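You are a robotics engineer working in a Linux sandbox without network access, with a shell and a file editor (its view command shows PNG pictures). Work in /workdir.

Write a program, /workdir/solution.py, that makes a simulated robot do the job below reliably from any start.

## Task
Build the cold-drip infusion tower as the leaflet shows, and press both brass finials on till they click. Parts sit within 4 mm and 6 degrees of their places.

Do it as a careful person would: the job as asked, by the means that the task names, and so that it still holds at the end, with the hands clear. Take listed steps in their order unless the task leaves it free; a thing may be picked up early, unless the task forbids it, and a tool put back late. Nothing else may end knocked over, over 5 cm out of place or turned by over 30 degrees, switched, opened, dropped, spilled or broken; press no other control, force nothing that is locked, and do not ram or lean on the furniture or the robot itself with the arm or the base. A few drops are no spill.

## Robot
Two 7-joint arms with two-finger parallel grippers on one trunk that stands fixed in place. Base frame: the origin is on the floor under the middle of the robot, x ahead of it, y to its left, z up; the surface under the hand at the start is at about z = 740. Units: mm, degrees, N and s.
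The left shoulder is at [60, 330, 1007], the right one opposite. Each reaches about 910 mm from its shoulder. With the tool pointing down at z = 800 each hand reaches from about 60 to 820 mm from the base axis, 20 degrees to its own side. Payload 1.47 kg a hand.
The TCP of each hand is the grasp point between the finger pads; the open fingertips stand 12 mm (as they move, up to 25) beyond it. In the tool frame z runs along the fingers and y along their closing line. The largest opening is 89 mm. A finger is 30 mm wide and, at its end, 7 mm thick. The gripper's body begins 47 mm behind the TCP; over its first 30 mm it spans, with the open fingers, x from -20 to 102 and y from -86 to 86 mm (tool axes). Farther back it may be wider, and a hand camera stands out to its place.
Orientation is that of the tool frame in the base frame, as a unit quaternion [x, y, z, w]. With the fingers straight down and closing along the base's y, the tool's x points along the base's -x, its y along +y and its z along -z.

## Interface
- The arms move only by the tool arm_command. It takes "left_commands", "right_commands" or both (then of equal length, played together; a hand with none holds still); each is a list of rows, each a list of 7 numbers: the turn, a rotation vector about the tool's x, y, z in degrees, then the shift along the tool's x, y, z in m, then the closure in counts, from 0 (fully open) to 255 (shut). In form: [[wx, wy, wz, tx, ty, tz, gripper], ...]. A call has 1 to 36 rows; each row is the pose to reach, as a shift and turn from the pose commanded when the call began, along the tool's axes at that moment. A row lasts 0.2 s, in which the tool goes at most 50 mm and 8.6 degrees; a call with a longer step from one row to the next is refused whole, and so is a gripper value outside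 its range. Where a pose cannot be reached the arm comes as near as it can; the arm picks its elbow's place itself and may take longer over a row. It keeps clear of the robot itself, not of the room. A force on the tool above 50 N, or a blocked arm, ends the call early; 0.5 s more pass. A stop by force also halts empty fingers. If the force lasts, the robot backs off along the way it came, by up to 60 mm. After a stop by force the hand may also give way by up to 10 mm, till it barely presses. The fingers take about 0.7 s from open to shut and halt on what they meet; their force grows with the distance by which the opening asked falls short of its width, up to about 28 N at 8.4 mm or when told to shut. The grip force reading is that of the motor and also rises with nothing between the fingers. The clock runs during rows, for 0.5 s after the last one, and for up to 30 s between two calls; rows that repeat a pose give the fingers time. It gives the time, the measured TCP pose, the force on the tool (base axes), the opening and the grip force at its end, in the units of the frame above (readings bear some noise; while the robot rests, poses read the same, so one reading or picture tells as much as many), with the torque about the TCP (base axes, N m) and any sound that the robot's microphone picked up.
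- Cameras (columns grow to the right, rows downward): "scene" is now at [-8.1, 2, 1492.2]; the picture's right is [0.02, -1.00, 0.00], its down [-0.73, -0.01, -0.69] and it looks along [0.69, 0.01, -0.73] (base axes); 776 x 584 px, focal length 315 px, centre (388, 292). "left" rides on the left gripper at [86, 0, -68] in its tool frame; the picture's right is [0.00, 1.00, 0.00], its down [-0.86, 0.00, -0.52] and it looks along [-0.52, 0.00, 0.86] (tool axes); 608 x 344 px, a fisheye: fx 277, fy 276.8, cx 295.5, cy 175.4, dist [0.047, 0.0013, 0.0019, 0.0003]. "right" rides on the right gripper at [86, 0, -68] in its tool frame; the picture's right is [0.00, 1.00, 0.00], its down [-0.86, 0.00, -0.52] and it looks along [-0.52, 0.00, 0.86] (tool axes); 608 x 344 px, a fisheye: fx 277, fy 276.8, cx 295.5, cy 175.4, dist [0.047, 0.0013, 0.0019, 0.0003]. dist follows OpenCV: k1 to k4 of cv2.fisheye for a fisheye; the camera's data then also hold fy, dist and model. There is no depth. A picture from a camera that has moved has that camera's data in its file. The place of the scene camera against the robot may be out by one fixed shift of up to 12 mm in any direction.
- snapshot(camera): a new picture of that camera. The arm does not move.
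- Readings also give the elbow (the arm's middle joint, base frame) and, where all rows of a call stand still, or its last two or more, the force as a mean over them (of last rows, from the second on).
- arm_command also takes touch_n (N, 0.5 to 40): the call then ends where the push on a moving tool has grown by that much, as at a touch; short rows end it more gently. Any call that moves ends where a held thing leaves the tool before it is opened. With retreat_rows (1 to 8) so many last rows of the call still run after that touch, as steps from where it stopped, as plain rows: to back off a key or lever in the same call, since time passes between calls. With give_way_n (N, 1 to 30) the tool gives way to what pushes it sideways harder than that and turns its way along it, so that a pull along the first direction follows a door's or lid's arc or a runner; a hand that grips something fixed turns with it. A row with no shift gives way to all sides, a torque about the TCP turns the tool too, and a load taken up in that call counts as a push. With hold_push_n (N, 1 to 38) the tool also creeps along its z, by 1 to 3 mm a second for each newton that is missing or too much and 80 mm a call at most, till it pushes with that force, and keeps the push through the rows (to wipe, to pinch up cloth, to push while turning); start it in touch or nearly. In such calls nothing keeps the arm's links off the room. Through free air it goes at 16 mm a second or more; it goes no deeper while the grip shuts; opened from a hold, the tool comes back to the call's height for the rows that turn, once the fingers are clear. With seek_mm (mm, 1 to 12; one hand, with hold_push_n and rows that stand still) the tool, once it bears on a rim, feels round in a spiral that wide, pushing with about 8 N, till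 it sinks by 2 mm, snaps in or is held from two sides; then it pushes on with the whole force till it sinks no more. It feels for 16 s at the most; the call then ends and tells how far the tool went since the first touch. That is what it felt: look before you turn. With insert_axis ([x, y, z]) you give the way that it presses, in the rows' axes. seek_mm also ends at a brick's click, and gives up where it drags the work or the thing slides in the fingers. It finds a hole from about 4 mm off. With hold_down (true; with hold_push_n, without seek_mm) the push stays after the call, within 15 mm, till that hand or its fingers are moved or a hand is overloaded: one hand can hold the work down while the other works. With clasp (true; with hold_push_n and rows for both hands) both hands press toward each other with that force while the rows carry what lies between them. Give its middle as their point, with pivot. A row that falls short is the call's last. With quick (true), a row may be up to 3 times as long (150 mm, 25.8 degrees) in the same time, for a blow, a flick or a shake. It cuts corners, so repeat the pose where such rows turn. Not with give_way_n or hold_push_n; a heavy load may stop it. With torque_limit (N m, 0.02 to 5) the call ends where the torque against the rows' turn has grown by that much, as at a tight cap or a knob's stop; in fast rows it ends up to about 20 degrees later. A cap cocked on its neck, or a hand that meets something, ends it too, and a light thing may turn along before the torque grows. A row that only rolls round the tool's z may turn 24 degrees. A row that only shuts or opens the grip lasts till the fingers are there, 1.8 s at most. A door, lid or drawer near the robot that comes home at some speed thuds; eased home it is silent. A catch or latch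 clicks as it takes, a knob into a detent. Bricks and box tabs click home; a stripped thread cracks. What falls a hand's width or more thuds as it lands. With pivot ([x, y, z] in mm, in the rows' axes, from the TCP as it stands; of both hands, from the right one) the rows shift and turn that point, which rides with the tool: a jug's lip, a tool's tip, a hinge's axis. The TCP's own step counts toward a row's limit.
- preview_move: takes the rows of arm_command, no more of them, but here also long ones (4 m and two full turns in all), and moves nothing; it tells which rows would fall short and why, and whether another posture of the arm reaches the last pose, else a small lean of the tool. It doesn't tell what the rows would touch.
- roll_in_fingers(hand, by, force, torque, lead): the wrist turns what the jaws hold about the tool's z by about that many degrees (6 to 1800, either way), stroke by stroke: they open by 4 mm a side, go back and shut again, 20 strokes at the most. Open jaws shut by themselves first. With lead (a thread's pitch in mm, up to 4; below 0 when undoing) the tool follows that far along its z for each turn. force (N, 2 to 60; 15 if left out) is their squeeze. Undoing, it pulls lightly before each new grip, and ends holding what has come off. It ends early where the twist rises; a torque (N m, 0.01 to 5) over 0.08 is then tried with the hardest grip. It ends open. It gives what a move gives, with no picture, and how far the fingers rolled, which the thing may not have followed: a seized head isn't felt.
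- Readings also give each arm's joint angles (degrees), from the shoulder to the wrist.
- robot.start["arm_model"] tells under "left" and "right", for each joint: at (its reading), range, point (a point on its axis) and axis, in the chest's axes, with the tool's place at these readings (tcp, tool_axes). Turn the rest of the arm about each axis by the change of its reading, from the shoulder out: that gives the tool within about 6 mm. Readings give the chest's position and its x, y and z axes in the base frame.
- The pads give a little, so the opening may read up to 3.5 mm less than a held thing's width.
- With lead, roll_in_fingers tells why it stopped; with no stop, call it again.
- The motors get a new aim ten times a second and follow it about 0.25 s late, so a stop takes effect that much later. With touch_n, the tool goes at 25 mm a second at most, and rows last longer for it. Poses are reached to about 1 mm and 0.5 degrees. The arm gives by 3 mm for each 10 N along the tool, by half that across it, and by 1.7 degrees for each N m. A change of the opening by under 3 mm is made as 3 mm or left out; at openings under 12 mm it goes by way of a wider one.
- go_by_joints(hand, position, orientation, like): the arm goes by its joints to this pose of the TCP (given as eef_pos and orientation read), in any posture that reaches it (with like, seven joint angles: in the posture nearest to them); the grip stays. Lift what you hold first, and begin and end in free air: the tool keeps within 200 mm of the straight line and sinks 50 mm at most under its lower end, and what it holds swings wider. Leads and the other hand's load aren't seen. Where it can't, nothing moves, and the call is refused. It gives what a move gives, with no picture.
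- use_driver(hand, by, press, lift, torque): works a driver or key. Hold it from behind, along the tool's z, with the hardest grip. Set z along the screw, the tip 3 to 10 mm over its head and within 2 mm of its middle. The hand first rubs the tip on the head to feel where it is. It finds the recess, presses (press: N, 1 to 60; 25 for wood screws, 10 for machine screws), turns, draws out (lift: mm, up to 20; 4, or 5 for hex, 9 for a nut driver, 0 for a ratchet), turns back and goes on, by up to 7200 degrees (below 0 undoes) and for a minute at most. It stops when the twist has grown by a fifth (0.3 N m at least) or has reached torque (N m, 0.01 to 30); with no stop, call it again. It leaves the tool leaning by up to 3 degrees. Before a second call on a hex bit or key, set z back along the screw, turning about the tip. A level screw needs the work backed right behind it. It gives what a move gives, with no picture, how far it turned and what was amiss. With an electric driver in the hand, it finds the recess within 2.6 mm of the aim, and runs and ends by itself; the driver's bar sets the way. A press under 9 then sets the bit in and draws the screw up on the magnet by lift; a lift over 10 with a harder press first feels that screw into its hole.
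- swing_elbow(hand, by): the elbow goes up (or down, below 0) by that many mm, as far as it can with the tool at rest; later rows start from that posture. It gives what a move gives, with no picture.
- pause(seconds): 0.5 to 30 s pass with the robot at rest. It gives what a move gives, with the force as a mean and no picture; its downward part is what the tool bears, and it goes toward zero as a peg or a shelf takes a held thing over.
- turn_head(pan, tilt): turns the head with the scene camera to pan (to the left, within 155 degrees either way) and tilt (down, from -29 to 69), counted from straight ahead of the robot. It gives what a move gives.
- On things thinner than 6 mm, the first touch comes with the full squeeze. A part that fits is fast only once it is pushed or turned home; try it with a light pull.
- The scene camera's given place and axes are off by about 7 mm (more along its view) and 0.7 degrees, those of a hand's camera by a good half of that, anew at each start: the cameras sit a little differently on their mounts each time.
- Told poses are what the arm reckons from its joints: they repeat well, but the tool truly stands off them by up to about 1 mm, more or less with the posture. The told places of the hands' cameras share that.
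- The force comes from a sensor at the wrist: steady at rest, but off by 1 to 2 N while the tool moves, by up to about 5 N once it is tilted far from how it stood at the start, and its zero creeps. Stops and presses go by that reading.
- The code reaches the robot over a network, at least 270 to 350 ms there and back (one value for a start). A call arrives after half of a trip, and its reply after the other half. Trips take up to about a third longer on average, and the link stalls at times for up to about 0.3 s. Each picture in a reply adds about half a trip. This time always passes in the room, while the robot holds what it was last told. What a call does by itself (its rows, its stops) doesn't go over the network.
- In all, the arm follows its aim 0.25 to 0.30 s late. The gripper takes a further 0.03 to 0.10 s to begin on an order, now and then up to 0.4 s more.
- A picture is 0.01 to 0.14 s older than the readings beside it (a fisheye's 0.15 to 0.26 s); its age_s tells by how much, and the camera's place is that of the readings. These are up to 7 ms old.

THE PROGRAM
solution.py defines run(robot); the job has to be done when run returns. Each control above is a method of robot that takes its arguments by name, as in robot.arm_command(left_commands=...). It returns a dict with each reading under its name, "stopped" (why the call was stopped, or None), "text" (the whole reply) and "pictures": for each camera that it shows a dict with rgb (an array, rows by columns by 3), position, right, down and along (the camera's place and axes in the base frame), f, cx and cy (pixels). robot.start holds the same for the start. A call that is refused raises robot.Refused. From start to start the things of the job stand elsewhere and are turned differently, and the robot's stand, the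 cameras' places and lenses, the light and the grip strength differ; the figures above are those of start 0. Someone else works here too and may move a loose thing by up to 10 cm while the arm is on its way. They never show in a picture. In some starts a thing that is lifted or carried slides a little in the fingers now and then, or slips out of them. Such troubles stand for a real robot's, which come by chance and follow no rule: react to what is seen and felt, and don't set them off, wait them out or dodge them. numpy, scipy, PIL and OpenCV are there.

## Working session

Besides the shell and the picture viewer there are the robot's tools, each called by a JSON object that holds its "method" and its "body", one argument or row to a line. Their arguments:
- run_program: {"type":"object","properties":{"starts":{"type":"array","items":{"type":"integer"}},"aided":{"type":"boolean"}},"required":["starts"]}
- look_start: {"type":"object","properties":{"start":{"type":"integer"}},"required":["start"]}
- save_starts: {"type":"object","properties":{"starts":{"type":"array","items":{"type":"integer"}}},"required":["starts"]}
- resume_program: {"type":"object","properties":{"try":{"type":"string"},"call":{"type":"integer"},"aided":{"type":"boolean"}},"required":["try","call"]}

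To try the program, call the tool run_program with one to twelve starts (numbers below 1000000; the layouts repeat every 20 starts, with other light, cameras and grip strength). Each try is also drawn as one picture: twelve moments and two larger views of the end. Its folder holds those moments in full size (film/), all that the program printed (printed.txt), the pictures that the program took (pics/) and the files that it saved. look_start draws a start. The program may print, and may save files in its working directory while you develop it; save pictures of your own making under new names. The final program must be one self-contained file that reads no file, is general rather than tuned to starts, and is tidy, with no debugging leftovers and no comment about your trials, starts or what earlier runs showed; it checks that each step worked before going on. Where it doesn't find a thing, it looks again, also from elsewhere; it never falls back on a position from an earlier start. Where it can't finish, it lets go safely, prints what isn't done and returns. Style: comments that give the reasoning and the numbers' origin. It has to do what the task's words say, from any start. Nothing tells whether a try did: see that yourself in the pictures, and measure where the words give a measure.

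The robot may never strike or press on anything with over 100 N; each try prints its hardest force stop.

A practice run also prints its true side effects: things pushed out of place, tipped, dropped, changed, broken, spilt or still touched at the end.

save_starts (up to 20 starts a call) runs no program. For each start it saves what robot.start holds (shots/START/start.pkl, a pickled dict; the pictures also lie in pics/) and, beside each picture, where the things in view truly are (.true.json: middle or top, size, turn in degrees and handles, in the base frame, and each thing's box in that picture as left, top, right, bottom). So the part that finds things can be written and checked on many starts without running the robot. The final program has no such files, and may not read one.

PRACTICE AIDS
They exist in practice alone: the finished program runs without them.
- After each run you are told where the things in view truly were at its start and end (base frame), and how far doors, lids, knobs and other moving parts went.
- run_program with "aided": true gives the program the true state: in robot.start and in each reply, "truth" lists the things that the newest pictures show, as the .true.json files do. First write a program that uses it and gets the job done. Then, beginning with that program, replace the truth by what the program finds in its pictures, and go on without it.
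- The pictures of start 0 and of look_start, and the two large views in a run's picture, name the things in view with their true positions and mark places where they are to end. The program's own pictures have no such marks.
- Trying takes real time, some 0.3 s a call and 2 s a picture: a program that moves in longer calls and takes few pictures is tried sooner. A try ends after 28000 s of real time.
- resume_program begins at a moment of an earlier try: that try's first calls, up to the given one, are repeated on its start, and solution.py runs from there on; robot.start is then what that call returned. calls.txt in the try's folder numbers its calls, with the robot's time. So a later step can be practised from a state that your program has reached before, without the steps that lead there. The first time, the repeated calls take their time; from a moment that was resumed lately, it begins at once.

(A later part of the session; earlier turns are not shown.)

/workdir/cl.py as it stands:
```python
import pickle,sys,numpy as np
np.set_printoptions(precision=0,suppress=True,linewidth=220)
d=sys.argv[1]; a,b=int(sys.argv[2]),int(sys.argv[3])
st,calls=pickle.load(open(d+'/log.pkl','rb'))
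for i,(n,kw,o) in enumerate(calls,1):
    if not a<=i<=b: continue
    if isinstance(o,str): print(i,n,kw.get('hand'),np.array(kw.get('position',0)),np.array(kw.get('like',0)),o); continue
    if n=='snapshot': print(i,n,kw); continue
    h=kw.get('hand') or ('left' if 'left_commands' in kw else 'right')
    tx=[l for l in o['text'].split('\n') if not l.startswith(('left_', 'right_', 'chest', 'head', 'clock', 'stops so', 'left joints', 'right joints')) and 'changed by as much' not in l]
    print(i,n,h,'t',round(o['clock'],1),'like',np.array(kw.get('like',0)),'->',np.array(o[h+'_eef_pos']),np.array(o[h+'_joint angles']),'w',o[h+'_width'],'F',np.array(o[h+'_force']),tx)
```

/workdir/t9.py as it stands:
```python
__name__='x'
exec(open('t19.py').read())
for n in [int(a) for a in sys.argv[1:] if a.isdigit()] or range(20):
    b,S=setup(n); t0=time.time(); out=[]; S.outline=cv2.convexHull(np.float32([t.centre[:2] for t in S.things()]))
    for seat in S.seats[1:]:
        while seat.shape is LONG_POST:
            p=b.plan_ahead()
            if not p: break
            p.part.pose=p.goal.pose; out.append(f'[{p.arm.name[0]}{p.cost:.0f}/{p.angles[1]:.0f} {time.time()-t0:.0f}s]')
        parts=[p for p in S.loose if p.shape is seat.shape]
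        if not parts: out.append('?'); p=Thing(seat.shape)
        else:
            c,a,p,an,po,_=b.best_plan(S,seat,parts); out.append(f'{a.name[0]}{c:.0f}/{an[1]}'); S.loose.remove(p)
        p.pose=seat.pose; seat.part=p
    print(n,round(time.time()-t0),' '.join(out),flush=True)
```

{"method": "resume_program", "body": {
  "try": "025_start116",
  "call": 306,
  "aided": true
}}

```text
start 116: the program ran to its end; ended at 791 s after 40 calls; force stops 0; side effects: none; picture: runs/026_start116/film.png
truly, at the start (base frame, mm): tower base middle [373.0, -41.0, 753.0], turned 178.0 degrees; long post middle [598.0, 257.0, 832.0], turned -95.0 degrees; short post middle [590.0, 158.0, 801.0], turned -95.0 degrees; ring shelf middle [317.0, 209.0, 746.0], turned -44.0 degrees; long post middle [594.0, 208.0, 832.0], turned -95.0 degrees; short post middle [585.0, 108.0, 801.0], turned -95.0 degrees; ring shelf middle [475.0, 343.0, 746.0], turned -82.0 degrees; infusion chamber middle [583.0, -278.0, 808.0], turned -95.0 degrees; steel filter middle [568.0, -6.0, 783.0], turned 100.0 degrees; drip reservoir middle [560.0, -97.0, 784.0], turned 3.0 degrees; wooden lid middle [428.0, -370.0, 753.0], turned -52.0 degrees; catch flask middle [369.0, -257.0, 773.0], turned 147.0 degrees; brass finial middle [406.0, 62.0, 751.0], turned 11.0 degrees; brass finial middle [640.0, -120.0, 751.0], turned -57.0 degrees; glassware holder middle [579.0, -323.0, 757.0], turned -95.0 degrees; infusion tower leaflet middle [799.0, -109.0, 873.0], turned -96.0 degrees
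truly, at the end (base frame, mm): tower base middle [373.0, -41.0, 753.0], turned 178.0 degrees; long post middle [309.0, -39.0, 832.0], turned -141.0 degrees; short post middle [437.0, -44.0, 947.0], turned -67.0 degrees; ring shelf middle [373.0, -41.0, 978.0], turned 178.0 degrees; long post middle [437.0, -44.0, 832.0], turned -66.0 degrees; short post middle [309.0, -39.0, 947.0], turned -67.0 degrees; ring shelf middle [372.0, -42.0, 894.0], turned 177.0 degrees; infusion chamber middle [372.0, -42.0, 876.0], turned -52.0 degrees; steel filter middle [373.0, -43.0, 889.0], turned 67.0 degrees; drip reservoir middle [373.0, -40.0, 981.0], turned -145.0 degrees; wooden lid middle [373.0, -40.0, 1032.0], turned 5.0 degrees; catch flask middle [373.0, -42.0, 790.0], turned 144.0 degrees; brass finial middle [437.0, -44.0, 1001.0], turned -138.0 degrees; brass finial middle [309.0, -39.0, 1001.0], turned -10.0 degrees
The tower is built.
calls 40 cpu 6
```

```bash
cd /workdir; timeout 570 bash -c 'while pgrep -f t9.py >/dev/null; do sleep 5; done' ; cat o1.txt o2.txt | grep -v "^SPOT\|^ *\[" | cut -c1-200
```

```text
0 20 r83/0 l37/0 l32/0 r45/0 r57/0 r106/0 l44/10 l32/0 l86/0 r115/90 l119/90 l77/20 r56/0
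1 39 r86/0 [l94/90 20s] l38/0 l41/0 l48/0 r58/0 r103/0 l46/10 l32/0 l59/0 r103/90 l121/90 r54/10 r98/10
2 25 l84/0 l37/0 l31/0 r45/0 r57/0 r103/0 l37/0 l32/0 l46/0 l129/90 l145/90 r43/0 r55/0
3 30 l83/0 l38/0 l31/0 l50/0 r58/0 l113/0 l38/0 l32/0 l56/0 l114/90 l122/90 r158/30 l56/0
4 35 r82/0 l48/0 l70/20 l49/0 r75/0 l126/0 l38/0 l31/0 l66/0 l113/90 r132/90 r64/20 l58/0
5 47 r83/0 [r146/-85 25s] l38/0 l31/0 r43/0 r57/0 l103/0 r32/0 l31/0 r45/0 r112/90 r121/90 l42/0 r83/0
6 21 l84/0 l53/10 l57/10 l55/0 r59/0 l103/0 l47/10 l37/0 l50/0 r158/85 r190/100 l74/20 r101/10
7 21 r85/0 l82/30 l39/10 r115/15 r98/10 r138/10 l77/30 l40/10 l144/15 r138/90 r138/90 r64/20 r135/20
8 29 r84/0 l36/0 l32/0 r48/0 r58/0 r106/0 l35/0 l31/0 l50/0 r118/90 l154/95 l42/0 r97/10
9 29 r81/0 l38/0 l32/0 r53/0 r58/0 r115/0 l37/0 l32/0 l65/0 l113/90 r118/90 r44/0 r56/0
10 60 r84/0 [l108/90 20s] [l129/-90 45s] l38/0 l31/0 l55/0 l58/0 r103/0 l36/0 l31/0 r134/-15 r106/90 r119/90 r42/0 l56/0
11 20 l83/0 l38/0 l61/-15 l46/0 r70/0 l103/0 l37/0 l32/0 l55/0 l118/90 l165/90 r54/10 l56/0
12 68 r83/0 [l108/-85 16s] [l157/-85 48s] l37/0 l31/0 r45/0 r58/0 l103/0 r32/0 l31/0 l52/0 r116/90 r172/90 r98/-30 l56/0
13 37 r84/0 [r67/90 17s] l58/10 l53/10 r46/0 r65/0 r117/0 l46/10 l40/10 l65/0 r104/90 r122/90 l175/42 r107/10
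14 29 r82/0 l38/0 l32/0 l46/0 r58/0 r103/0 l37/0 l31/0 r50/0 r118/90 r129/90 l42/0 l58/0
15 36 l84/0 l37/0 l39/10 r45/0 r57/0 l112/0 l36/0 l39/10 r45/0 r118/90 r117/90 r101/60 r127/10
16 54 l84/0 [r112/-90 19s] [r169/-100 33s] l38/0 l31/0 l51/0 r57/0 l103/0 r35/0 l31/0 r51/0 l136/90 r109/90 r42/0 r61/0
17 25 r80/0 l89/30 l41/10 r114/15 r98/10 r135/10 r75/30 l40/10 r119/15 r119/90 l119/90 r73/10 r135/20
18 40 r84/0 [r154/105 19s] l38/0 l41/10 r46/0 r57/0 l132/10 l37/0 l51/20 l116/15 r106/90 r123/90 r41/0 r55/0
19 30 r82/0 l38/0 l41/0 r61/0 r58/0 r103/0 l38/0 l32/0 l66/0 r117/90 l125/90 l42/0 r56/0
```

{"method": "run_program", "body": {
  "starts": [140,142,143,146,149,150,152,153,154,155,156,158],
  "aided": true
}}

```text
start 140: the program ran to its end; ended at 595 s after 283 calls; force stops 0; side effects: none; picture: runs/027_start140/film.png
truly, at the start (base frame, mm): tower base middle [564.0, -40.0, 753.0], turned -88.0 degrees; long post middle [679.0, 236.0, 832.0], turned -83.0 degrees; short post middle [690.0, 136.0, 801.0], turned -83.0 degrees; ring shelf middle [425.0, 235.0, 746.0], turned -80.0 degrees; long post middle [684.0, 186.0, 832.0], turned -83.0 degrees; short post middle [696.0, 87.0, 801.0], turned -83.0 degrees; ring shelf middle [568.0, 363.0, 746.0], turned -77.0 degrees; infusion chamber middle [685.0, -230.0, 808.0], turned -91.0 degrees; steel filter middle [581.0, -188.0, 783.0], turned -160.0 degrees; drip reservoir middle [706.0, -7.0, 784.0], turned -15.0 degrees; wooden lid middle [560.0, -276.0, 753.0], turned 81.0 degrees; catch flask middle [453.0, -246.0, 773.0], turned -146.0 degrees; brass finial middle [406.0, -27.0, 751.0], turned -162.0 degrees; brass finial middle [559.0, 136.0, 751.0], turned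 170.0 degrees; post holder middle [687.0, 161.0, 753.0], turned -83.0 degrees
truly, at the end (base frame, mm): tower base middle [564.0, -40.0, 753.0], turned -88.0 degrees; long post middle [566.0, -104.0, 832.0], turned -112.0 degrees; short post middle [566.0, -104.0, 947.0], turned 174.0 degrees; ring shelf middle [565.0, -40.0, 894.0], turned -88.0 degrees; long post middle [562.0, 24.0, 832.0], turned -51.0 degrees; short post middle [562.0, 24.0, 947.0], turned -51.0 degrees; ring shelf middle [564.0, -40.0, 978.0], turned -88.0 degrees; infusion chamber middle [565.0, -39.0, 876.0], turned -75.0 degrees; steel filter middle [565.0, -39.0, 889.0], turned -174.0 degrees; drip reservoir middle [564.0, -40.0, 981.0], turned 32.0 degrees; wooden lid middle [565.0, -40.0, 1032.0], turned 97.0 degrees; catch flask middle [565.0, -40.0, 790.0], turned -145.0 degrees; brass finial middle [562.0, 24.0, 1001.0], turned 48.0 degrees; brass finial middle [566.0, -104.0, 1001.0], turned 107.0 degrees
The tower is built.
calls 283 cpu 96

start 142: the program ran to its end; ended at 622 s after 292 calls; force stops 0; side effects: none; picture: runs/027_start142/film.png
truly, at the start (base frame, mm): tower base middle [502.0, -28.0, 753.0], turned 99.0 degrees; long post middle [629.0, 336.0, 832.0], turned -98.0 degrees; short post middle [614.0, 237.0, 801.0], turned -98.0 degrees; ring shelf middle [359.0, 211.0, 746.0], turned -89.0 degrees; long post middle [621.0, 287.0, 832.0], turned -98.0 degrees; short post middle [607.0, 188.0, 801.0], turned -98.0 degrees; ring shelf middle [518.0, 181.0, 746.0], turned -90.0 degrees; infusion chamber middle [618.0, -240.0, 808.0], turned -90.0 degrees; steel filter middle [510.0, -259.0, 783.0], turned 5.0 degrees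; drip reservoir middle [728.0, -337.0, 784.0], turned -14.0 degrees; wooden lid middle [478.0, -350.0, 753.0], turned 136.0 degrees; catch flask middle [430.0, -226.0, 773.0], turned 84.0 degrees; brass finial middle [375.0, -303.0, 751.0], turned 157.0 degrees; brass finial middle [390.0, 61.0, 751.0], turned -39.0 degrees; post holder middle [618.0, 262.0, 753.0], turned -98.0 degrees; glassware holder middle [618.0, -285.0, 757.0], turned -90.0 degrees
truly, at the end (base frame, mm): tower base middle [502.0, -28.0, 753.0], turned 99.0 degrees; long post middle [492.0, 35.0, 833.0], turned 166.0 degrees; short post middle [513.0, -90.0, 948.0], turned -134.0 degrees; ring shelf middle [502.0, -28.0, 894.0], turned -81.0 degrees; long post middle [512.0, -91.0, 833.0], turned -149.0 degrees; short post middle [493.0, 35.0, 947.0], turned -51.0 degrees; ring shelf middle [503.0, -28.0, 978.0], turned 99.0 degrees; infusion chamber middle [502.0, -27.0, 876.0], turned -66.0 degrees; steel filter middle [502.0, -28.0, 889.0], turned 29.0 degrees; drip reservoir middle [503.0, -28.0, 981.0], turned 26.0 degrees; wooden lid middle [503.0, -28.0, 1033.0], turned 174.0 degrees; catch flask middle [503.0, -28.0, 790.0], turned 93.0 degrees; brass finial middle [513.0, -90.0, 1001.0], turned 94.0 degrees; brass finial middle [493.0, 35.0, 1001.0], turned -47.0 degrees
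The tower is built.
calls 292 cpu 90

start 143: the program ran to its end; ended at 656 s after 297 calls; force stops 0; side effects: none; picture: runs/027_start143/film.png
truly, at the start (base frame, mm): tower base middle [557.0, 48.0, 753.0], turned 179.0 degrees; long post middle [688.0, 309.0, 832.0], turned -98.0 degrees; short post middle [674.0, 210.0, 801.0], turned -98.0 degrees; ring shelf middle [429.0, 329.0, 746.0], turned -93.0 degrees; long post middle [681.0, 259.0, 832.0], turned -98.0 degrees; short post middle [666.0, 160.0, 801.0], turned -98.0 degrees; ring shelf middle [621.0, 447.0, 746.0], turned -55.0 degrees; infusion chamber middle [608.0, -133.0, 808.0], turned -86.0 degrees; steel filter middle [701.0, 66.0, 783.0], turned 77.0 degrees; drip reservoir middle [855.0, -89.0, 784.0], turned -127.0 degrees; wooden lid middle [417.0, -221.0, 753.0], turned 116.0 degrees; catch flask middle [482.0, -119.0, 773.0], turned 161.0 degrees; brass finial middle [401.0, 102.0, 751.0], turned -77.0 degrees; brass finial middle [395.0, -64.0, 751.0], turned -10.0 degrees; glassware holder middle [611.0, -177.0, 757.0], turned -86.0 degrees; post holder middle [677.0, 235.0, 753.0], turned -98.0 degrees
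truly, at the end (base frame, mm): tower base middle [557.0, 48.0, 753.0], turned 179.0 degrees; long post middle [621.0, 47.0, 832.0], turned 171.0 degrees; short post middle [493.0, 49.0, 947.0], turned -114.0 degrees; ring shelf middle [557.0, 48.0, 978.0], turned 179.0 degrees; long post middle [493.0, 49.0, 832.0], turned -114.0 degrees; short post middle [621.0, 47.0, 947.0], turned -54.0 degrees; ring shelf middle [557.0, 47.0, 894.0], turned 179.0 degrees; infusion chamber middle [558.0, 47.0, 876.0], turned -71.0 degrees; steel filter middle [558.0, 46.0, 889.0], turned 76.0 degrees; drip reservoir middle [557.0, 48.0, 981.0], turned -98.0 degrees; wooden lid middle [557.0, 48.0, 1032.0], turned 143.0 degrees; catch flask middle [557.0, 48.0, 790.0], turned -140.0 degrees; brass finial middle [493.0, 49.0, 1001.0], turned 148.0 degrees; brass finial middle [621.0, 47.0, 1001.0], turned -16.0 degrees
The tower is built.
calls 297 cpu 168

start 146: the program ran to its end; ended at 907 s after 410 calls; force stops 0; side effects: none; picture: runs/027_start146/film.png
truly, at the start (base frame, mm): tower base middle [594.0, 10.0, 753.0], turned -92.0 degrees; long post middle [748.0, 384.0, 832.0], turned -90.0 degrees; short post middle [748.0, 284.0, 801.0], turned -90.0 degrees; ring shelf middle [483.0, 368.0, 746.0], turned 117.0 degrees; long post middle [748.0, 334.0, 832.0], turned -90.0 degrees; short post middle [748.0, 234.0, 801.0], turned -90.0 degrees; ring shelf middle [660.0, 276.0, 746.0], turned 89.0 degrees; infusion chamber middle [695.0, -197.0, 808.0], turned -80.0 degrees; steel filter middle [538.0, 185.0, 783.0], turned -160.0 degrees; drip reservoir middle [769.0, 76.0, 784.0], turned -50.0 degrees; wooden lid middle [485.0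, -307.0, 753.0], turned 42.0 degrees; catch flask middle [507.0, -182.0, 773.0], turned 178.0 degrees; brass finial middle [461.0, -99.0, 751.0], turned 97.0 degrees; brass finial middle [608.0, -134.0, 751.0], turned 46.0 degrees
truly, at the end (base frame, mm): tower base middle [594.0, 10.0, 753.0], turned -92.0 degrees; long post middle [597.0, 74.0, 832.0], turned -59.0 degrees; short post middle [597.0, 74.0, 947.0], turned -138.0 degrees; ring shelf middle [594.0, 11.0, 894.0], turned 88.0 degrees; long post middle [591.0, -54.0, 832.0], turned -137.0 degrees; short post middle [592.0, -54.0, 947.0], turned -123.0 degrees; ring shelf middle [595.0, 11.0, 978.0], turned -92.0 degrees; infusion chamber middle [594.0, 10.0, 876.0], turned -64.0 degrees; steel filter middle [593.0, 10.0, 889.0], turned -171.0 degrees; drip reservoir middle [594.0, 11.0, 981.0], turned -21.0 degrees; wooden lid middle [595.0, 11.0, 1032.0], turned -10.0 degrees; catch flask middle [593.0, 10.0, 790.0], turned -169.0 degrees; brass finial middle [592.0, -54.0, 1001.0], turned 134.0 degrees; brass finial middle [597.0, 74.0, 1001.0], turned 73.0 degrees
Trouble: the short post does not show where it stood.
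Trouble: no grasp brings the short post to its place.
The tower is built.
calls 410 cpu 421

start 149: the program ran to its end; ended at 605 s after 293 calls; force stops 0; side effects: none; picture: runs/027_start149/film.png
truly, at the start (base frame, mm): tower base middle [487.0, -15.0, 753.0], turned 147.0 degrees; long post middle [601.0, 279.0, 832.0], turned -96.0 degrees; short post middle [591.0, 180.0, 801.0], turned -96.0 degrees; ring shelf middle [406.0, 204.0, 746.0], turned -42.0 degrees; long post middle [596.0, 230.0, 832.0], turned -96.0 degrees; short post middle [585.0, 130.0, 801.0], turned -96.0 degrees; ring shelf middle [394.0, 402.0, 746.0], turned 155.0 degrees; infusion chamber middle [600.0, -232.0, 808.0], turned -100.0 degrees; steel filter middle [383.0, -320.0, 783.0], turned 91.0 degrees; drip reservoir middle [708.0, -304.0, 784.0], turned 27.0 degrees; wooden lid middle [460.0, -220.0, 753.0], turned -18.0 degrees; catch flask middle [459.0, -444.0, 773.0], turned -115.0 degrees; brass finial middle [296.0, 2.0, 751.0], turned -131.0 degrees; brass finial middle [288.0, -173.0, 751.0], turned 51.0 degrees; post holder middle [593.0, 205.0, 753.0], turned -96.0 degrees; glassware holder middle [592.0, -277.0, 757.0], turned -100.0 degrees
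truly, at the end (base frame, mm): tower base middle [487.0, -15.0, 753.0], turned 147.0 degrees; long post middle [540.0, -50.0, 832.0], turned -144.0 degrees; short post middle [433.0, 19.0, 947.0], turned -68.0 degrees; ring shelf middle [487.0, -16.0, 894.0], turned -33.0 degrees; long post middle [433.0, 20.0, 832.0], turned -54.0 degrees; short post middle [540.0, -50.0, 947.0], turned -113.0 degrees; ring shelf middle [486.0, -15.0, 978.0], turned 147.0 degrees; infusion chamber middle [487.0, -15.0, 876.0], turned -74.0 degrees; steel filter middle [486.0, -15.0, 889.0], turned 133.0 degrees; drip reservoir middle [487.0, -15.0, 981.0], turned 54.0 degrees; wooden lid middle [487.0, -15.0, 1032.0], turned 9.0 degrees; catch flask middle [487.0, -15.0, 790.0], turned -13.0 degrees; brass finial middle [433.0, 19.0, 1001.0], turned 87.0 degrees; brass finial middle [540.0, -50.0, 1001.0], turned -105.0 degrees
The tower is built.
calls 293 cpu 87

start 150: the program ran to its end; ended at 785 s after 352 calls; force stops 0; side effects: none; picture: runs/027_start150/film.png
truly, at the start (base frame, mm): tower base middle [439.0, 17.0, 753.0], turned -85.0 degrees; long post middle [552.0, 360.0, 832.0], turned -85.0 degrees; short post middle [561.0, 261.0, 801.0], turned -85.0 degrees; ring shelf middle [267.0, 330.0, 746.0], turned 115.0 degrees; long post middle [556.0, 310.0, 832.0], turned -85.0 degrees; short post middle [565.0, 211.0, 801.0], turned -85.0 degrees; ring shelf middle [434.0, 430.0, 746.0], turned -111.0 degrees; infusion chamber middle [518.0, -140.0, 808.0], turned -90.0 degrees; steel filter middle [543.0, -347.0, 783.0], turned -101.0 degrees; drip reservoir middle [668.0, -264.0, 785.0], turned 16.0 degrees; wooden lid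 middle [337.0, -214.0, 753.0], turned -93.0 degrees; catch flask middle [299.0, 65.0, 773.0], turned 85.0 degrees; brass finial middle [473.0, 200.0, 751.0], turned -22.0 degrees; brass finial middle [552.0, -2.0, 751.0], turned -87.0 degrees; post holder middle [558.0, 285.0, 753.0], turned -85.0 degrees; glassware holder middle [518.0, -185.0, 757.0], turned -90.0 degrees
truly, at the end (base frame, mm): tower base middle [439.0, 17.0, 753.0], turned -85.0 degrees; long post middle [445.0, -47.0, 832.0], turned -122.0 degrees; short post middle [445.0, -47.0, 947.0], turned -111.0 degrees; ring shelf middle [439.0, 16.0, 978.0], turned -85.0 degrees; long post middle [434.0, 80.0, 832.0], turned -50.0 degrees; short post middle [434.0, 80.0, 947.0], turned -50.0 degrees; ring shelf middle [440.0, 17.0, 894.0], turned 95.0 degrees; infusion chamber middle [440.0, 16.0, 876.0], turned -85.0 degrees; steel filter middle [440.0, 15.0, 889.0], turned -55.0 degrees; drip reservoir middle [439.0, 15.0, 981.0], turned 52.0 degrees; wooden lid middle [439.0, 15.0, 1032.0], turned -74.0 degrees; catch flask middle [440.0, 17.0, 790.0], turned 75.0 degrees; brass finial middle [434.0, 80.0, 1001.0], turned -40.0 degrees; brass finial middle [445.0, -47.0, 1001.0], turned 26.0 degrees
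Trouble: the finial has slipped out of the fingers.
The tower is built.
calls 352 cpu 142

start 152: the program ran to its end; ended at 663 s after 310 calls; force stops 0; side effects: none; picture: runs/027_start152/film.png
truly, at the start (base frame, mm): tower base middle [403.0, -29.0, 753.0], turned -88.0 degrees; long post middle [534.0, 321.0, 832.0], turned -101.0 degrees; short post middle [515.0, 223.0, 801.0], turned -101.0 degrees; ring shelf middle [290.0, 192.0, 746.0], turned -101.0 degrees; long post middle [524.0, 272.0, 832.0], turned -101.0 degrees; short post middle [505.0, 174.0, 801.0], turned -101.0 degrees; ring shelf middle [413.0, 187.0, 746.0], turned -90.0 degrees; infusion chamber middle [481.0, -249.0, 808.0], turned -84.0 degrees; steel filter middle [273.0, -157.0, 783.0], turned 11.0 degrees; drip reservoir middle [277.0, -384.0, 785.0], turned 106.0 degrees; wooden lid middle [296.0, -251.0, 753.0], turned -109.0 degrees; catch flask middle [261.0, 40.0, 773.0], turned -137.0 degrees; brass finial middle [360.0, -170.0, 751.0], turned 143.0 degrees; brass finial middle [506.0, -30.0, 751.0], turned -143.0 degrees; glassware holder middle [486.0, -294.0, 757.0], turned -84.0 degrees; post holder middle [519.0, 248.0, 753.0], turned -101.0 degrees
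truly, at the end (base frame, mm): tower base middle [403.0, -29.0, 753.0], turned -88.0 degrees; long post middle [401.0, 35.0, 832.0], turned 153.0 degrees; short post middle [406.0, -93.0, 947.0], turned -144.0 degrees; ring shelf middle [403.0, -30.0, 894.0], turned -88.0 degrees; long post middle [406.0, -93.0, 832.0], turned -159.0 degrees; short post middle [401.0, 35.0, 947.0], turned -114.0 degrees; ring shelf middle [404.0, -30.0, 978.0], turned -88.0 degrees; infusion chamber middle [404.0, -30.0, 876.0], turned -67.0 degrees; steel filter middle [404.0, -31.0, 889.0], turned 40.0 degrees; drip reservoir middle [404.0, -30.0, 981.0], turned -176.0 degrees; wooden lid middle [404.0, -30.0, 1032.0], turned -77.0 degrees; catch flask middle [403.0, -30.0, 790.0], turned -165.0 degrees; brass finial middle [401.0, 35.0, 1001.0], turned -63.0 degrees; brass finial middle [406.0, -93.0, 1001.0], turned -134.0 degrees
The tower is built.
calls 310 cpu 115

start 153: the program ran to its end; ended at 699 s after 333 calls; force stops 0; side effects: none; picture: runs/027_start153/film.png
truly, at the start (base frame, mm): tower base middle [618.0, 10.0, 753.0], turned -90.0 degrees; long post middle [748.0, 381.0, 832.0], turned -83.0 degrees; short post middle [760.0, 282.0, 801.0], turned -83.0 degrees; ring shelf middle [474.0, 225.0, 746.0], turned -112.0 degrees; long post middle [754.0, 331.0, 832.0], turned -83.0 degrees; short post middle [766.0, 232.0, 801.0], turned -83.0 degrees; ring shelf middle [625.0, 260.0, 746.0], turned 70.0 degrees; infusion chamber middle [728.0, -222.0, 808.0], turned -78.0 degrees; steel filter middle [581.0, -140.0, 783.0], turned -84.0 degrees; drip reservoir middle [760.0, 14.0, 784.0], turned 63.0 degrees; wooden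 lid middle [485.0, -347.0, 753.0], turned 155.0 degrees; catch flask middle [476.0, -241.0, 773.0], turned 53.0 degrees; brass finial middle [513.0, -106.0, 751.0], turned -130.0 degrees; brass finial middle [713.0, -102.0, 751.0], turned 59.0 degrees; glassware holder middle [737.0, -266.0, 757.0], turned -78.0 degrees; anise extract bottle middle [508.0, -500.0, 784.0], turned -96.0 degrees
truly, at the end (base frame, mm): tower base middle [618.0, 10.0, 753.0], turned -90.0 degrees; long post middle [618.0, 74.0, 832.0], turned -53.0 degrees; short post middle [618.0, -54.0, 947.0], turned -113.0 degrees; ring shelf middle [618.0, 10.0, 894.0], turned -90.0 degrees; long post middle [618.0, -54.0, 832.0], turned -127.0 degrees; short post middle [618.0, 73.0, 947.0], turned -52.0 degrees; ring shelf middle [618.0, 10.0, 978.0], turned 90.0 degrees; infusion chamber middle [619.0, 9.0, 876.0], turned -63.0 degrees; steel filter middle [619.0, 9.0, 889.0], turned -70.0 degrees; drip reservoir middle [618.0, 11.0, 981.0], turned 89.0 degrees; wooden lid middle [619.0, 11.0, 1032.0], turned -101.0 degrees; catch flask middle [618.0, 9.0, 790.0], turned 37.0 degrees; brass finial middle [618.0, 73.0, 1001.0], turned 60.0 degrees; brass finial middle [618.0, -54.0, 1001.0], turned -22.0 degrees
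Trouble: the finial has slipped out of the fingers.
The tower is built.
calls 333 cpu 123

start 154: the program ran to its end; ended at 631 s after 290 calls; force stops 0; side effects: none; picture: runs/027_start154/film.png
truly, at the start (base frame, mm): tower base middle [528.0, 6.0, 753.0], turned -74.0 degrees; long post middle [691.0, 292.0, 832.0], turned -91.0 degrees; short post middle [689.0, 192.0, 801.0], turned -91.0 degrees; ring shelf middle [417.0, 250.0, 746.0], turned -151.0 degrees; long post middle [690.0, 242.0, 832.0], turned -91.0 degrees; short post middle [688.0, 142.0, 801.0], turned -91.0 degrees; ring shelf middle [576.0, 264.0, 746.0], turned -89.0 degrees; infusion chamber middle [707.0, -159.0, 808.0], turned -106.0 degrees; steel filter middle [604.0, -384.0, 783.0], turned -73.0 degrees; drip reservoir middle [488.0, -175.0, 784.0], turned -54.0 degrees; wooden lid middle [402.0, -273.0, 753.0], turned 115.0 degrees; catch flask middle [484.0, -416.0, 773.0], turned -110.0 degrees; brass finial middle [406.0, -131.0, 751.0], turned -108.0 degrees; brass finial middle [573.0, -251.0, 751.0], turned 3.0 degrees; glassware holder middle [694.0, -203.0, 757.0], turned -106.0 degrees
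truly, at the end (base frame, mm): tower base middle [528.0, 6.0, 753.0], turned -74.0 degrees; long post middle [545.0, -56.0, 832.0], turned -136.0 degrees; short post middle [511.0, 67.0, 947.0], turned -46.0 degrees; ring shelf middle [528.0, 5.0, 978.0], turned 106.0 degrees; long post middle [511.0, 67.0, 832.0], turned -45.0 degrees; short post middle [545.0, -56.0, 947.0], turned 179.0 degrees; ring shelf middle [528.0, 6.0, 894.0], turned -74.0 degrees; infusion chamber middle [528.0, 6.0, 876.0], turned -76.0 degrees; steel filter middle [528.0, 5.0, 889.0], turned -28.0 degrees; drip reservoir middle [527.0, 5.0, 981.0], turned -20.0 degrees; wooden lid middle [527.0, 5.0, 1032.0], turned 145.0 degrees; catch flask middle [528.0, 5.0, 790.0], turned -54.0 degrees; brass finial middle [511.0, 67.0, 1001.0], turned 79.0 degrees; brass finial middle [545.0, -56.0, 1001.0], turned 180.0 degrees
The tower is built.
calls 290 cpu 87

start 155: the program ran to its end; ended at 609 s after 293 calls; force stops 0; side effects: none; picture: runs/027_start155/film.png
truly, at the start (base frame, mm): tower base middle [582.0, -52.0, 753.0], turned 86.0 degrees; long post middle [582.0, 335.0, 832.0], turned -89.0 degrees; short post middle [584.0, 235.0, 801.0], turned -89.0 degrees; ring shelf middle [343.0, 150.0, 746.0], turned -102.0 degrees; long post middle [583.0, 285.0, 832.0], turned -89.0 degrees; short post middle [585.0, 185.0, 801.0], turned -89.0 degrees; ring shelf middle [478.0, 188.0, 746.0], turned -105.0 degrees; infusion chamber middle [574.0, -284.0, 808.0], turned -95.0 degrees; steel filter middle [323.0, -136.0, 783.0], turned -120.0 degrees; drip reservoir middle [563.0, -482.0, 769.0], turned -4.0 degrees; wooden lid middle [347.0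, -416.0, 753.0], turned -115.0 degrees; catch flask middle [392.0, -269.0, 773.0], turned -119.0 degrees; brass finial middle [393.0, -104.0, 751.0], turned -172.0 degrees; brass finial middle [443.0, -191.0, 751.0], turned -175.0 degrees; glassware holder middle [570.0, -329.0, 757.0], turned -95.0 degrees; post holder middle [584.0, 260.0, 753.0], turned -89.0 degrees
truly, at the end (base frame, mm): tower base middle [582.0, -52.0, 753.0], turned 86.0 degrees; long post middle [578.0, -116.0, 832.0], turned -129.0 degrees; short post middle [578.0, -116.0, 947.0], turned -123.0 degrees; ring shelf middle [582.0, -52.0, 894.0], turned -94.0 degrees; long post middle [587.0, 11.0, 832.0], turned -47.0 degrees; short post middle [587.0, 11.0, 947.0], turned -48.0 degrees; ring shelf middle [582.0, -52.0, 978.0], turned -94.0 degrees; infusion chamber middle [582.0, -52.0, 876.0], turned -69.0 degrees; steel filter middle [584.0, -52.0, 889.0], turned -95.0 degrees; drip reservoir middle [582.0, -52.0, 981.0], turned 71.0 degrees; wooden lid middle [583.0, -52.0, 1032.0], turned 62.0 degrees; catch flask middle [583.0, -53.0, 790.0], turned -92.0 degrees; brass finial middle [578.0, -116.0, 1001.0], turned -150.0 degrees; brass finial middle [587.0, 11.0, 1001.0], turned 40.0 degrees
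The tower is built.
calls 293 cpu 99

start 156: the program ran to its end; ended at 817 s after 356 calls; force stops 1, the hardest at 50 N; side effects: none; picture: runs/027_start156/film.png
truly, at the start (base frame, mm): tower base middle [373.0, -41.0, 753.0], turned 178.0 degrees; long post middle [598.0, 257.0, 832.0], turned -95.0 degrees; short post middle [590.0, 158.0, 801.0], turned -95.0 degrees; ring shelf middle [317.0, 209.0, 746.0], turned -44.0 degrees; long post middle [594.0, 208.0, 832.0], turned -95.0 degrees; short post middle [585.0, 108.0, 801.0], turned -95.0 degrees; ring shelf middle [475.0, 343.0, 746.0], turned -82.0 degrees; infusion chamber middle [583.0, -278.0, 808.0], turned -95.0 degrees; steel filter middle [568.0, -6.0, 783.0], turned 100.0 degrees; drip reservoir middle [560.0, -97.0, 784.0], turned 3.0 degrees; wooden lid middle [428.0, -370.0, 753.0], turned -52.0 degrees; catch flask middle [369.0, -257.0, 773.0], turned 147.0 degrees; brass finial middle [406.0, 62.0, 751.0], turned 11.0 degrees; brass finial middle [640.0, -120.0, 751.0], turned -57.0 degrees; post holder middle [592.0, 183.0, 753.0], turned -95.0 degrees; glassware holder middle [579.0, -323.0, 757.0], turned -95.0 degrees
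truly, at the end (base frame, mm): tower base middle [373.0, -41.0, 753.0], turned 178.0 degrees; long post middle [309.0, -39.0, 833.0], turned -126.0 degrees; short post middle [309.0, -39.0, 947.0], turned -127.0 degrees; ring shelf middle [373.0, -42.0, 978.0], turned -2.0 degrees; long post middle [437.0, -44.0, 832.0], turned -67.0 degrees; short post middle [437.0, -44.0, 947.0], turned -112.0 degrees; ring shelf middle [373.0, -42.0, 894.0], turned 178.0 degrees; infusion chamber middle [374.0, -42.0, 876.0], turned -51.0 degrees; steel filter middle [373.0, -42.0, 889.0], turned 84.0 degrees; drip reservoir middle [374.0, -42.0, 981.0], turned 15.0 degrees; wooden lid middle [374.0, -42.0, 1032.0], turned 6.0 degrees; catch flask middle [373.0, -42.0, 790.0], turned 145.0 degrees; brass finial middle [437.0, -44.0, 1001.0], turned -138.0 degrees; brass finial middle [309.0, -39.0, 1001.0], turned 126.0 degrees
Trouble: something is in the way of the finial.
The tower is built.
calls 356 cpu 212

start 158: the program ran to its end; ended at 618 s after 298 calls; force stops 0; side effects: none; picture: runs/027_start158/film.png
truly, at the start (base frame, mm): tower base middle [562.0, -112.0, 753.0], turned 175.0 degrees; long post middle [707.0, 305.0, 832.0], turned -90.0 degrees; short post middle [708.0, 205.0, 801.0], turned -90.0 degrees; ring shelf middle [476.0, 113.0, 746.0], turned -30.0 degrees; long post middle [707.0, 255.0, 832.0], turned -90.0 degrees; short post middle [708.0, 155.0, 801.0], turned -90.0 degrees; ring shelf middle [600.0, 320.0, 746.0], turned 77.0 degrees; infusion chamber middle [685.0, -238.0, 808.0], turned -92.0 degrees; steel filter middle [708.0, 49.0, 783.0], turned -75.0 degrees; drip reservoir middle [615.0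, -412.0, 784.0], turned 170.0 degrees; wooden lid middle [566.0, -263.0, 753.0], turned 119.0 degrees; catch flask middle [440.0, -425.0, 773.0], turned -13.0 degrees; brass finial middle [478.0, -236.0, 751.0], turned -33.0 degrees; brass finial middle [703.0, -146.0, 751.0], turned 55.0 degrees; glassware holder middle [683.0, -283.0, 757.0], turned -92.0 degrees; post holder middle [708.0, 230.0, 753.0], turned -90.0 degrees
truly, at the end (base frame, mm): tower base middle [562.0, -112.0, 753.0], turned 175.0 degrees; long post middle [626.0, -118.0, 832.0], turned -124.0 degrees; short post middle [498.0, -107.0, 947.0], turned -65.0 degrees; ring shelf middle [563.0, -112.0, 894.0], turned -5.0 degrees; long post middle [498.0, -107.0, 832.0], turned -65.0 degrees; short post middle [626.0, -118.0, 947.0], turned -170.0 degrees; ring shelf middle [562.0, -112.0, 978.0], turned -5.0 degrees; infusion chamber middle [563.0, -112.0, 876.0], turned -82.0 degrees; steel filter middle [563.0, -112.0, 889.0], turned -110.0 degrees; drip reservoir middle [563.0, -112.0, 981.0], turned -166.0 degrees; wooden lid middle [564.0, -113.0, 1032.0], turned 130.0 degrees; catch flask middle [563.0, -112.0, 790.0], turned 27.0 degrees; brass finial middle [498.0, -107.0, 1001.0], turned 42.0 degrees; brass finial middle [626.0, -118.0, 1001.0], turned 169.0 degrees
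The tower is built.
calls 298 cpu 106
```

```bash
cd /workdir; grep -B9 -A32 -m1 "Trouble" runs/027_start146/dev.txt | cut -c1-170; echo ......; grep -B10 -A3 "Trouble" runs/027_start156/dev.txt | cut -c1-170; grep -n "stopped\|50 N" runs/027_start156/dev.txt | cut -c1-250
```

```text
    route left 2 short [0.0, 0.0] ends [25. 25.] tried 7
   look 0.8 moved [ 0.5 -0.8  0. ] False err[ 0.1 -0.6 -0. ] lean 0.0/0 dyaw 0.1
   near 0.74 moved [0.2 0.  0. ] err[ 0.3 -0.6  0. ] lean 0.0/0 dyaw 0.0 False
   grip 75.2 [ 0.1  0.1 -0.2  0.3 -0.5  0.2]
   held 0.74 [-0.1 -0.2 -0.2  0.   0.4 -0. ] before err[-0.2 -0.9  0.2] lean 0.1/0 dyaw 0.0 after err[ 0.2 -1.1  0.2] lean 0.2/0 dyaw 0.2
PLACE 25.0 180 [ 22.  33.  10.  60.  -5.  87. -92.] call 174
   held 0.7 [ 0.2  0.  -0.1 -0.4 -0.4  0.2] before err[-0.6  0.2  0.1] lean 0.2/0 dyaw 0.1 after err[ 0.   0.3 -0.1] lean 0.2/0 dyaw 0.3
   base 0.92 err[ 0.  -0.7 -0. ] lean 0.0/0 dyaw -0.2
   on short post 0.11 err[0.4 2.3 0.5] lean 0.2/0 (old)
Trouble: the short post does not show where it stood.
PLACE 72.0 180 [  -5.   39.   10.   89.   -8.   52. -114.] call 177
    route left 2 short [0.0, 0.0] ends [21.1 16.5] tried 23
   held 0.66 [-0.  -0.1 -2.3  0.3 -0.3 -0.1] before err[0.2 0.5 0. ] lean 0.1/0 dyaw -2.0 after err[0.3 0.1 0.1] lean 0.2/0 dyaw 0.3
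   over (0, 0) [0.6 0.1 0.6] 
   down 0.4 True [ 0.5 -0.2  0.9] 74.9 []
   put [-0.3 -0.5 -0. ] err[ 0.  -0.1 -0. ] lean 0.0/0 dyaw 0.3
  base [np.float64(0.5931727852536766), np.float64(0.5596775598108834)] err[-1.8  0.  -0. ] lean 0.0/0 dyaw -0.2
   base 0.75 err[-1.3 -0.2 -0. ] lean 0.0/0 dyaw -0.2
   set long post 0.73 [ 0.4  0.2 -0.6  0.1 -0.5  0.8] err[0.2 0.2 0.3] lean 0.5/0
   set long post 0.77 [ 0.3 -0.  -0.   0.8  0.1  1.7] err[-0.4  0.6  2.2] lean 0.3/0
   set ring shelf 0.55 [-0.4 -0.2  0.5  0.   0.8  0.1] err[-0.9 -0.4  0.1] lean 0.4/0 dyaw -0.1
   set infusion chamber 0.5 [-0.1 -1.1  0.1  1.4 -0.   0.7] err[-1.   1.   0.7] lean 1.1/0
   set short post 0.15 [-1.4 -4.9  0.   5.2 -3.5 -0.9] err[ 0.6  1.6 -0.6] lean 5.1/0 (old)
   set short post 0.65 [-0.2  0.1 -0.9 -0.  -0.7 -0.1] err[-0.8  0.7  0.4] lean 0.3/0
  survey ring shelf [0.73, 0.05, 0.05] [(64, False), (24, True)] err[-0.9 -0.3 -0. ] lean 0.0/0 dyaw 0.4
  survey short post [0.4, 0.24, 0.16] [(64, False), (24, True)] err[-1.3  0.3 -0.1] lean 89.4/89
  survey wooden lid [0.57, 0.21, 0.2] [(64, False), (24, True)] err[-0.5  0.4  0.7] lean 0.1/0
  survey finial [0.54, 0.54, 0.43] [(64, False), (24, True)] err[-0.6 -0.1  0.4] lean 88.7/89
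  survey finial [0.43, 0.3, 0.3] [(64, False), (24, True)] err[-1.6  0.2  0.3] lean 88.8/89
  survey drip reservoir [0.23, 0.04, 0.03] [(64, False), (24, True)] err[-1.   0.1  0.7] lean 0.3/0
SPOT inf inf [[  0.    0.    1. ]
 [595.3  74.5 900. ]]
Trouble: no grasp brings the short post to its place.
  base [np.float64(0.5900348866614998), np.float64(0.5940431324949079)] err[-1.8 -0.1 -0. ] lean 0.0/0 dyaw 0.0
   base 0.76 err[-1.2 -0.2 -0. ] lean 0.0/0 dyaw -0.1
   set long post 0.66 [-0.3  0.2 -0.   0.3 -1.2 -0.3] err[-0.1  0.2 -0.8] lean 0.3/0
   set long post 0.81 [ 0.1  0.1 -0.2  0.5  0.1  1.5] err[-0.5  0.6  2. ] lean 0.2/0
   set ring shelf 0.55 [-0.8 -0.   0.  -0.1 -0.2  0.2] err[-0.8 -0.5  0.2] lean 0.8/0 dyaw -0.1
   set infusion chamber 0.52 [ 0.2  0.3  1.5 -0.7  0.4  0.5] err[-1.2  0.1  0.5] lean 0.4/0
   set short post 0.17 [-2.4 -3.6 -0.1  3.  -4.1 -0.4] err[ 0.6  0.5 -0. ] lean 4.3/0 (old)
   set short post 0.66 [-0.3  0.1 -1.6  0.  -1.   0.1] err[-0.6  0.6  0.6] lean 0.3/0
  survey ring shelf [0.73, 0.06, 0.05] [(64, False), (24, True)] err[-0.9 -0.2 -0. ] lean 0.0/0 dyaw 0.2
......
   push 0.7 [0. 0. 0.] []
   push 4.9 [-0.4  0.2 -0.1] []
   push 9.8 [ 0.4 -1.2 -0.2] []
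   push 15.2 [ 0.3  0.  -0.3] []
   push 20.3 [ 0.4 -0.5 -0.5] []
   push 25.3 [ 0.4 -0.8 -0.6] []
   push 28.9 [-0.1 -0.1 -1.4] ['heard: snap']
PICK finial left 165.0 [-0. 90.] [   2.  -10.   10.  153.    5.   37. -132.] call 253
   look 0.81 moved [ 0.2 -0.2 -0.7] False err[-0.6  0.4 -0.7] lean 87.9/89
   near 0.0 moved [-0.  0.  0.] err[-0.6  0.4 -0.7] lean 87.9/89 (old) True
Trouble: something is in the way of the finial.
    route left 2 short [0.0, 0.0] ends [25.  11.8] tried 33
  base [np.float64(0.5230718659544835), np.float64(0.4692722710433089)] err[-1.1 -0.4 -0. ] lean 0.0/0 dyaw 0.1
   base 0.71 err[-1.1  0.1 -0. ] lean 0.0/0 dyaw -0.1
```

```bash
cd /workdir; export OMP_NUM_THREADS=1 OPENBLAS_NUM_THREADS=1; grep -n "short post" runs/027_start146/dev.txt | head -20 | cut -c1-170; awk '/PICK short post/{c++} c>=1&&c<=2' runs/027_start146/dev.txt | head -30| cut -c1-170; python3 cl.py runs/027_start156 252 262 | cut -c1-260; grep -i "force" runs/027_start156/printed.txt | head
```

```text
6:  survey short post [0.47, 0.43, 0.2] [(64, False), (24, True)] err[-1.5 -0.3  0.5] lean 0.1/0
7:  survey short post [0.43, 0.2, 0.19] [(64, False), (24, True)] err[-1.9 -0.2  0.5] lean 0.3/0
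93:PICK short post left 42.0 [285   0] [ -1.  52.  10.  54.  -8.  75. -68.] call 132
105:   set short post 0.71 [-0.2  0.  -0.   1.   0.6 -0.3] err[-0.8  0.2  0.2] lean 0.2/0
106:PICK short post left 40.0 [345  10] [ 0. 40. 10. 78. -6. 53. -4.] call 148
119:   set short post 0.66 [-0.1 -0.1 -0.   0.6 -0.3 -0.6] err[-0.6  1.  -0.1] lean 0.2/0
129:   on short post 0.11 err[0.4 2.3 0.5] lean 0.2/0 (old)
130:Trouble: the short post does not show where it stood.
143:   set short post 0.15 [-1.4 -4.9  0.   5.2 -3.5 -0.9] err[ 0.6  1.6 -0.6] lean 5.1/0 (old)
144:   set short post 0.65 [-0.2  0.1 -0.9 -0.  -0.7 -0.1] err[-0.8  0.7  0.4] lean 0.3/0
146:  survey short post [0.4, 0.24, 0.16] [(64, False), (24, True)] err[-1.3  0.3 -0.1] lean 89.4/89
153:Trouble: no grasp brings the short post to its place.
160:   set short post 0.17 [-2.4 -3.6 -0.1  3.  -4.1 -0.4] err[ 0.6  0.5 -0. ] lean 4.3/0 (old)
161:   set short post 0.66 [-0.3  0.1 -1.6  0.  -1.   0.1] err[-0.6  0.6  0.6] lean 0.3/0
163:  survey short post [0.2, 0.2, 0.17] [] err[-1.3  0.2 -0.1] lean 89.1/89
170:PICK short post right 306.0 [ 0. 85.] [  16.   65.   10.   40.  -13.   74. -116.] call 247
181:PICK short post right 271.0 [-0. 90.] [ 35.  30.  10. 101.  -6.  50.   8.] call 265
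183:PICK short post right 277.0 [-0. 90.] [ 35.  28.  10. 103.  -6.  49.   8.] call 268
195:   set short post 0.71 [-0.2  0.  -0.  -1.  -1.2 -0.1] err[-0.7  0.6  0.4] lean 0.2/0
206:   on short post 0.76 err[-0.3 -0.3  0.5] lean 0.4/0
PICK short post left 42.0 [285   0] [ -1.  52.  10.  54.  -8.  75. -68.] call 132
   look 0.64 moved [ 1.7  0.  -0. ] False err[ 0.2 -0.3  0.5] lean 0.1/0
   near 0.65 moved [-0.   0.2 -0. ] err[ 0.1 -0.1  0.5] lean 0.4/0 False
   grip 20.6 [-0.2 -0.4 -0.1  0.   0.4  0.1]
   held 0.81 [ 0.3  0.2 -0.   0.6 -0.3  0.3] before err[-0.2  1.1 -0.2] lean 0.5/0 after err[ 0.4  0.7 -0.5] lean 0.6/0
PLACE 16.0 315 [17. 18. 10. 87. -3. 76. -5.] call 140
    route left 2 short [0.0, 0.0] ends [25. 25.] tried 21
   held 0.82 [-0.   0.   0.   0.2  0.1  0. ] before err[-1.  -0.1 -0.9] lean 0.2/1 after err[-0.9 -0.3 -0.9] lean 0.2/1
   base 0.63 err[-1.2  0.1 -0. ] lean 0.0/0 dyaw -0.4
   on ring shelf 0.65 err[ 0.2 -0.7 -0. ] lean 0.0/0 dyaw -0.4
   over (0, 0) [-0.4 -0.2  0.2] 
   down -0.1 True [ 0.  -0.1  0.7] 20.6 []
   set short post 0.71 [-0.2  0.  -0.   1.   0.6 -0.3] err[-0.8  0.2  0.2] lean 0.2/0
PICK short post left 40.0 [345  10] [ 0. 40. 10. 78. -6. 53. -4.] call 148
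    route left 2 short [0.0, 0.0] ends [20.1 20.1] tried 27
   look 0.69 moved [ 1.5 -0.1  0. ] False err[-0.4 -0.3  0.5] lean 0.5/0
   near 0.61 moved [ 0.1 -0.3 -0. ] err[-0.3 -0.6  0.5] lean 0.3/0 False
   grip 20.6 [ 0.2 -0.1 -0.1 -0.3 -0.8 -0.2]
   held 0.7 [-0.9  0.7 -0.1  0.2  0.   0.2] before err[-1.2  0.3 -0.4] lean 0.5/1 after err[-0.8 -0.1 -0.6] lean 0.9/1
PLACE 16.0 240 [ 27.  23.  10.  84.  -3.  65. -10.] call 157
    route left 2 short [0.0, 0.0] ends [23.4 17.8] tried 13
   held 0.72 [ 0.  -0.2  0.   0.  -0.1  0.2] before err[-0.5 -0.2  0.2] lean 0.1/1 after err[-0.5 -0.2  0. ] lean 0.3/1
   base 0.8 err[-0.7 -0.4 -0. ] lean 0.0/0 dyaw -0.1
   on ring shelf 0.58 err[-0.3  0.5 -0. ] lean 0.0/0 dyaw -0.3
   over (0, 0) [ 0.4 -0.7 -0.2] 
   down -0.6 True [0.1 0.  0.8] 20.6 ['heard: thud, thud']
   set short post 0.66 [-0.1 -0.1 -0.   0.6 -0.3 -0.6] err[-0.6  1.  -0.1] lean 0.2/0
PICK ring shelf left 117.0 [-30   0] [-3. 35. 10. 94. -7. 52. 69.] call 165
    route left 2 short [0.0, 0.0] ends [25. 25.] tried 7
   look 0.8 moved [ 0.5 -0.8  0. ] False err[ 0.1 -0.6 -0. ] lean 0.0/0 dyaw 0.1
252 arm_command left t 593.0 like 0 -> [ 438.  -43. 1042.] [36. 10. 10. 92. -2. 78.  1.] w 0.0 F [-0. -0. -1.] []
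253 arm_command left t 594.9 like 0 -> [ 437.  -43. 1082.] [36. 11. 10. 85. -2. 84.  1.] w 0.0 F [-0. -0. -1.] []
254 arm_command left t 599.1 like 0 -> [ 437.  -43. 1082.] [36. 11. 10. 85. -2. 84.  1.] w 42.8 F [-0. -0. -1.] []
255 go_by_joints left t 601.8 like [ 13. -33.  10. 118.   7.  96. -72.] -> [ 316.  185. 1140.] [ 12. -34.  10. 118.   7.  96. -72.] w 42.8 F [-0. -0. -1.] []
256 go_by_joints left t 604.0 like [   2.  -10.   10.  153.    5.   37. -132.] -> [392. 258. 827.] [   4.  -10.    8.  153.    4.   37. -131.] w 42.8 F [-0. -1. -1.] []
257 snapshot {'camera': 'left'}
258 arm_command left t 608.1 like 0 -> [392. 257. 775.] [   4.   -0.    8.  155.    4.   26. -131.] w 42.8 F [-0. -0. -0.] ['stopped in row 12 (left hand): the force on the tool passed its limit at 50 N (the readings are from after the stop); the commanded pos
259 snapshot {'camera': 'left'}
260 arm_command left t 610.7 like 0 -> [393. 258. 827.] [   4.  -10.    8.  153.    4.   38. -131.] w 42.8 F [ 0. -0. -1.] []
261 go_by_joints left t 614.4 like [-22. -56.  10. 112.   0. 122.   0.] -> [ 177.  332. 1223.] [-21. -56.  10. 112.  -0. 122.   1.] w 42.8 F [ 0. -0. -1.] []
262 arm_command left t 616.4 like 0 -> [ 177.  332. 1223.] [-21. -56.  10. 112.  -0. 122.   1.] w 88.7 F [-0. -0. -1.] []
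```

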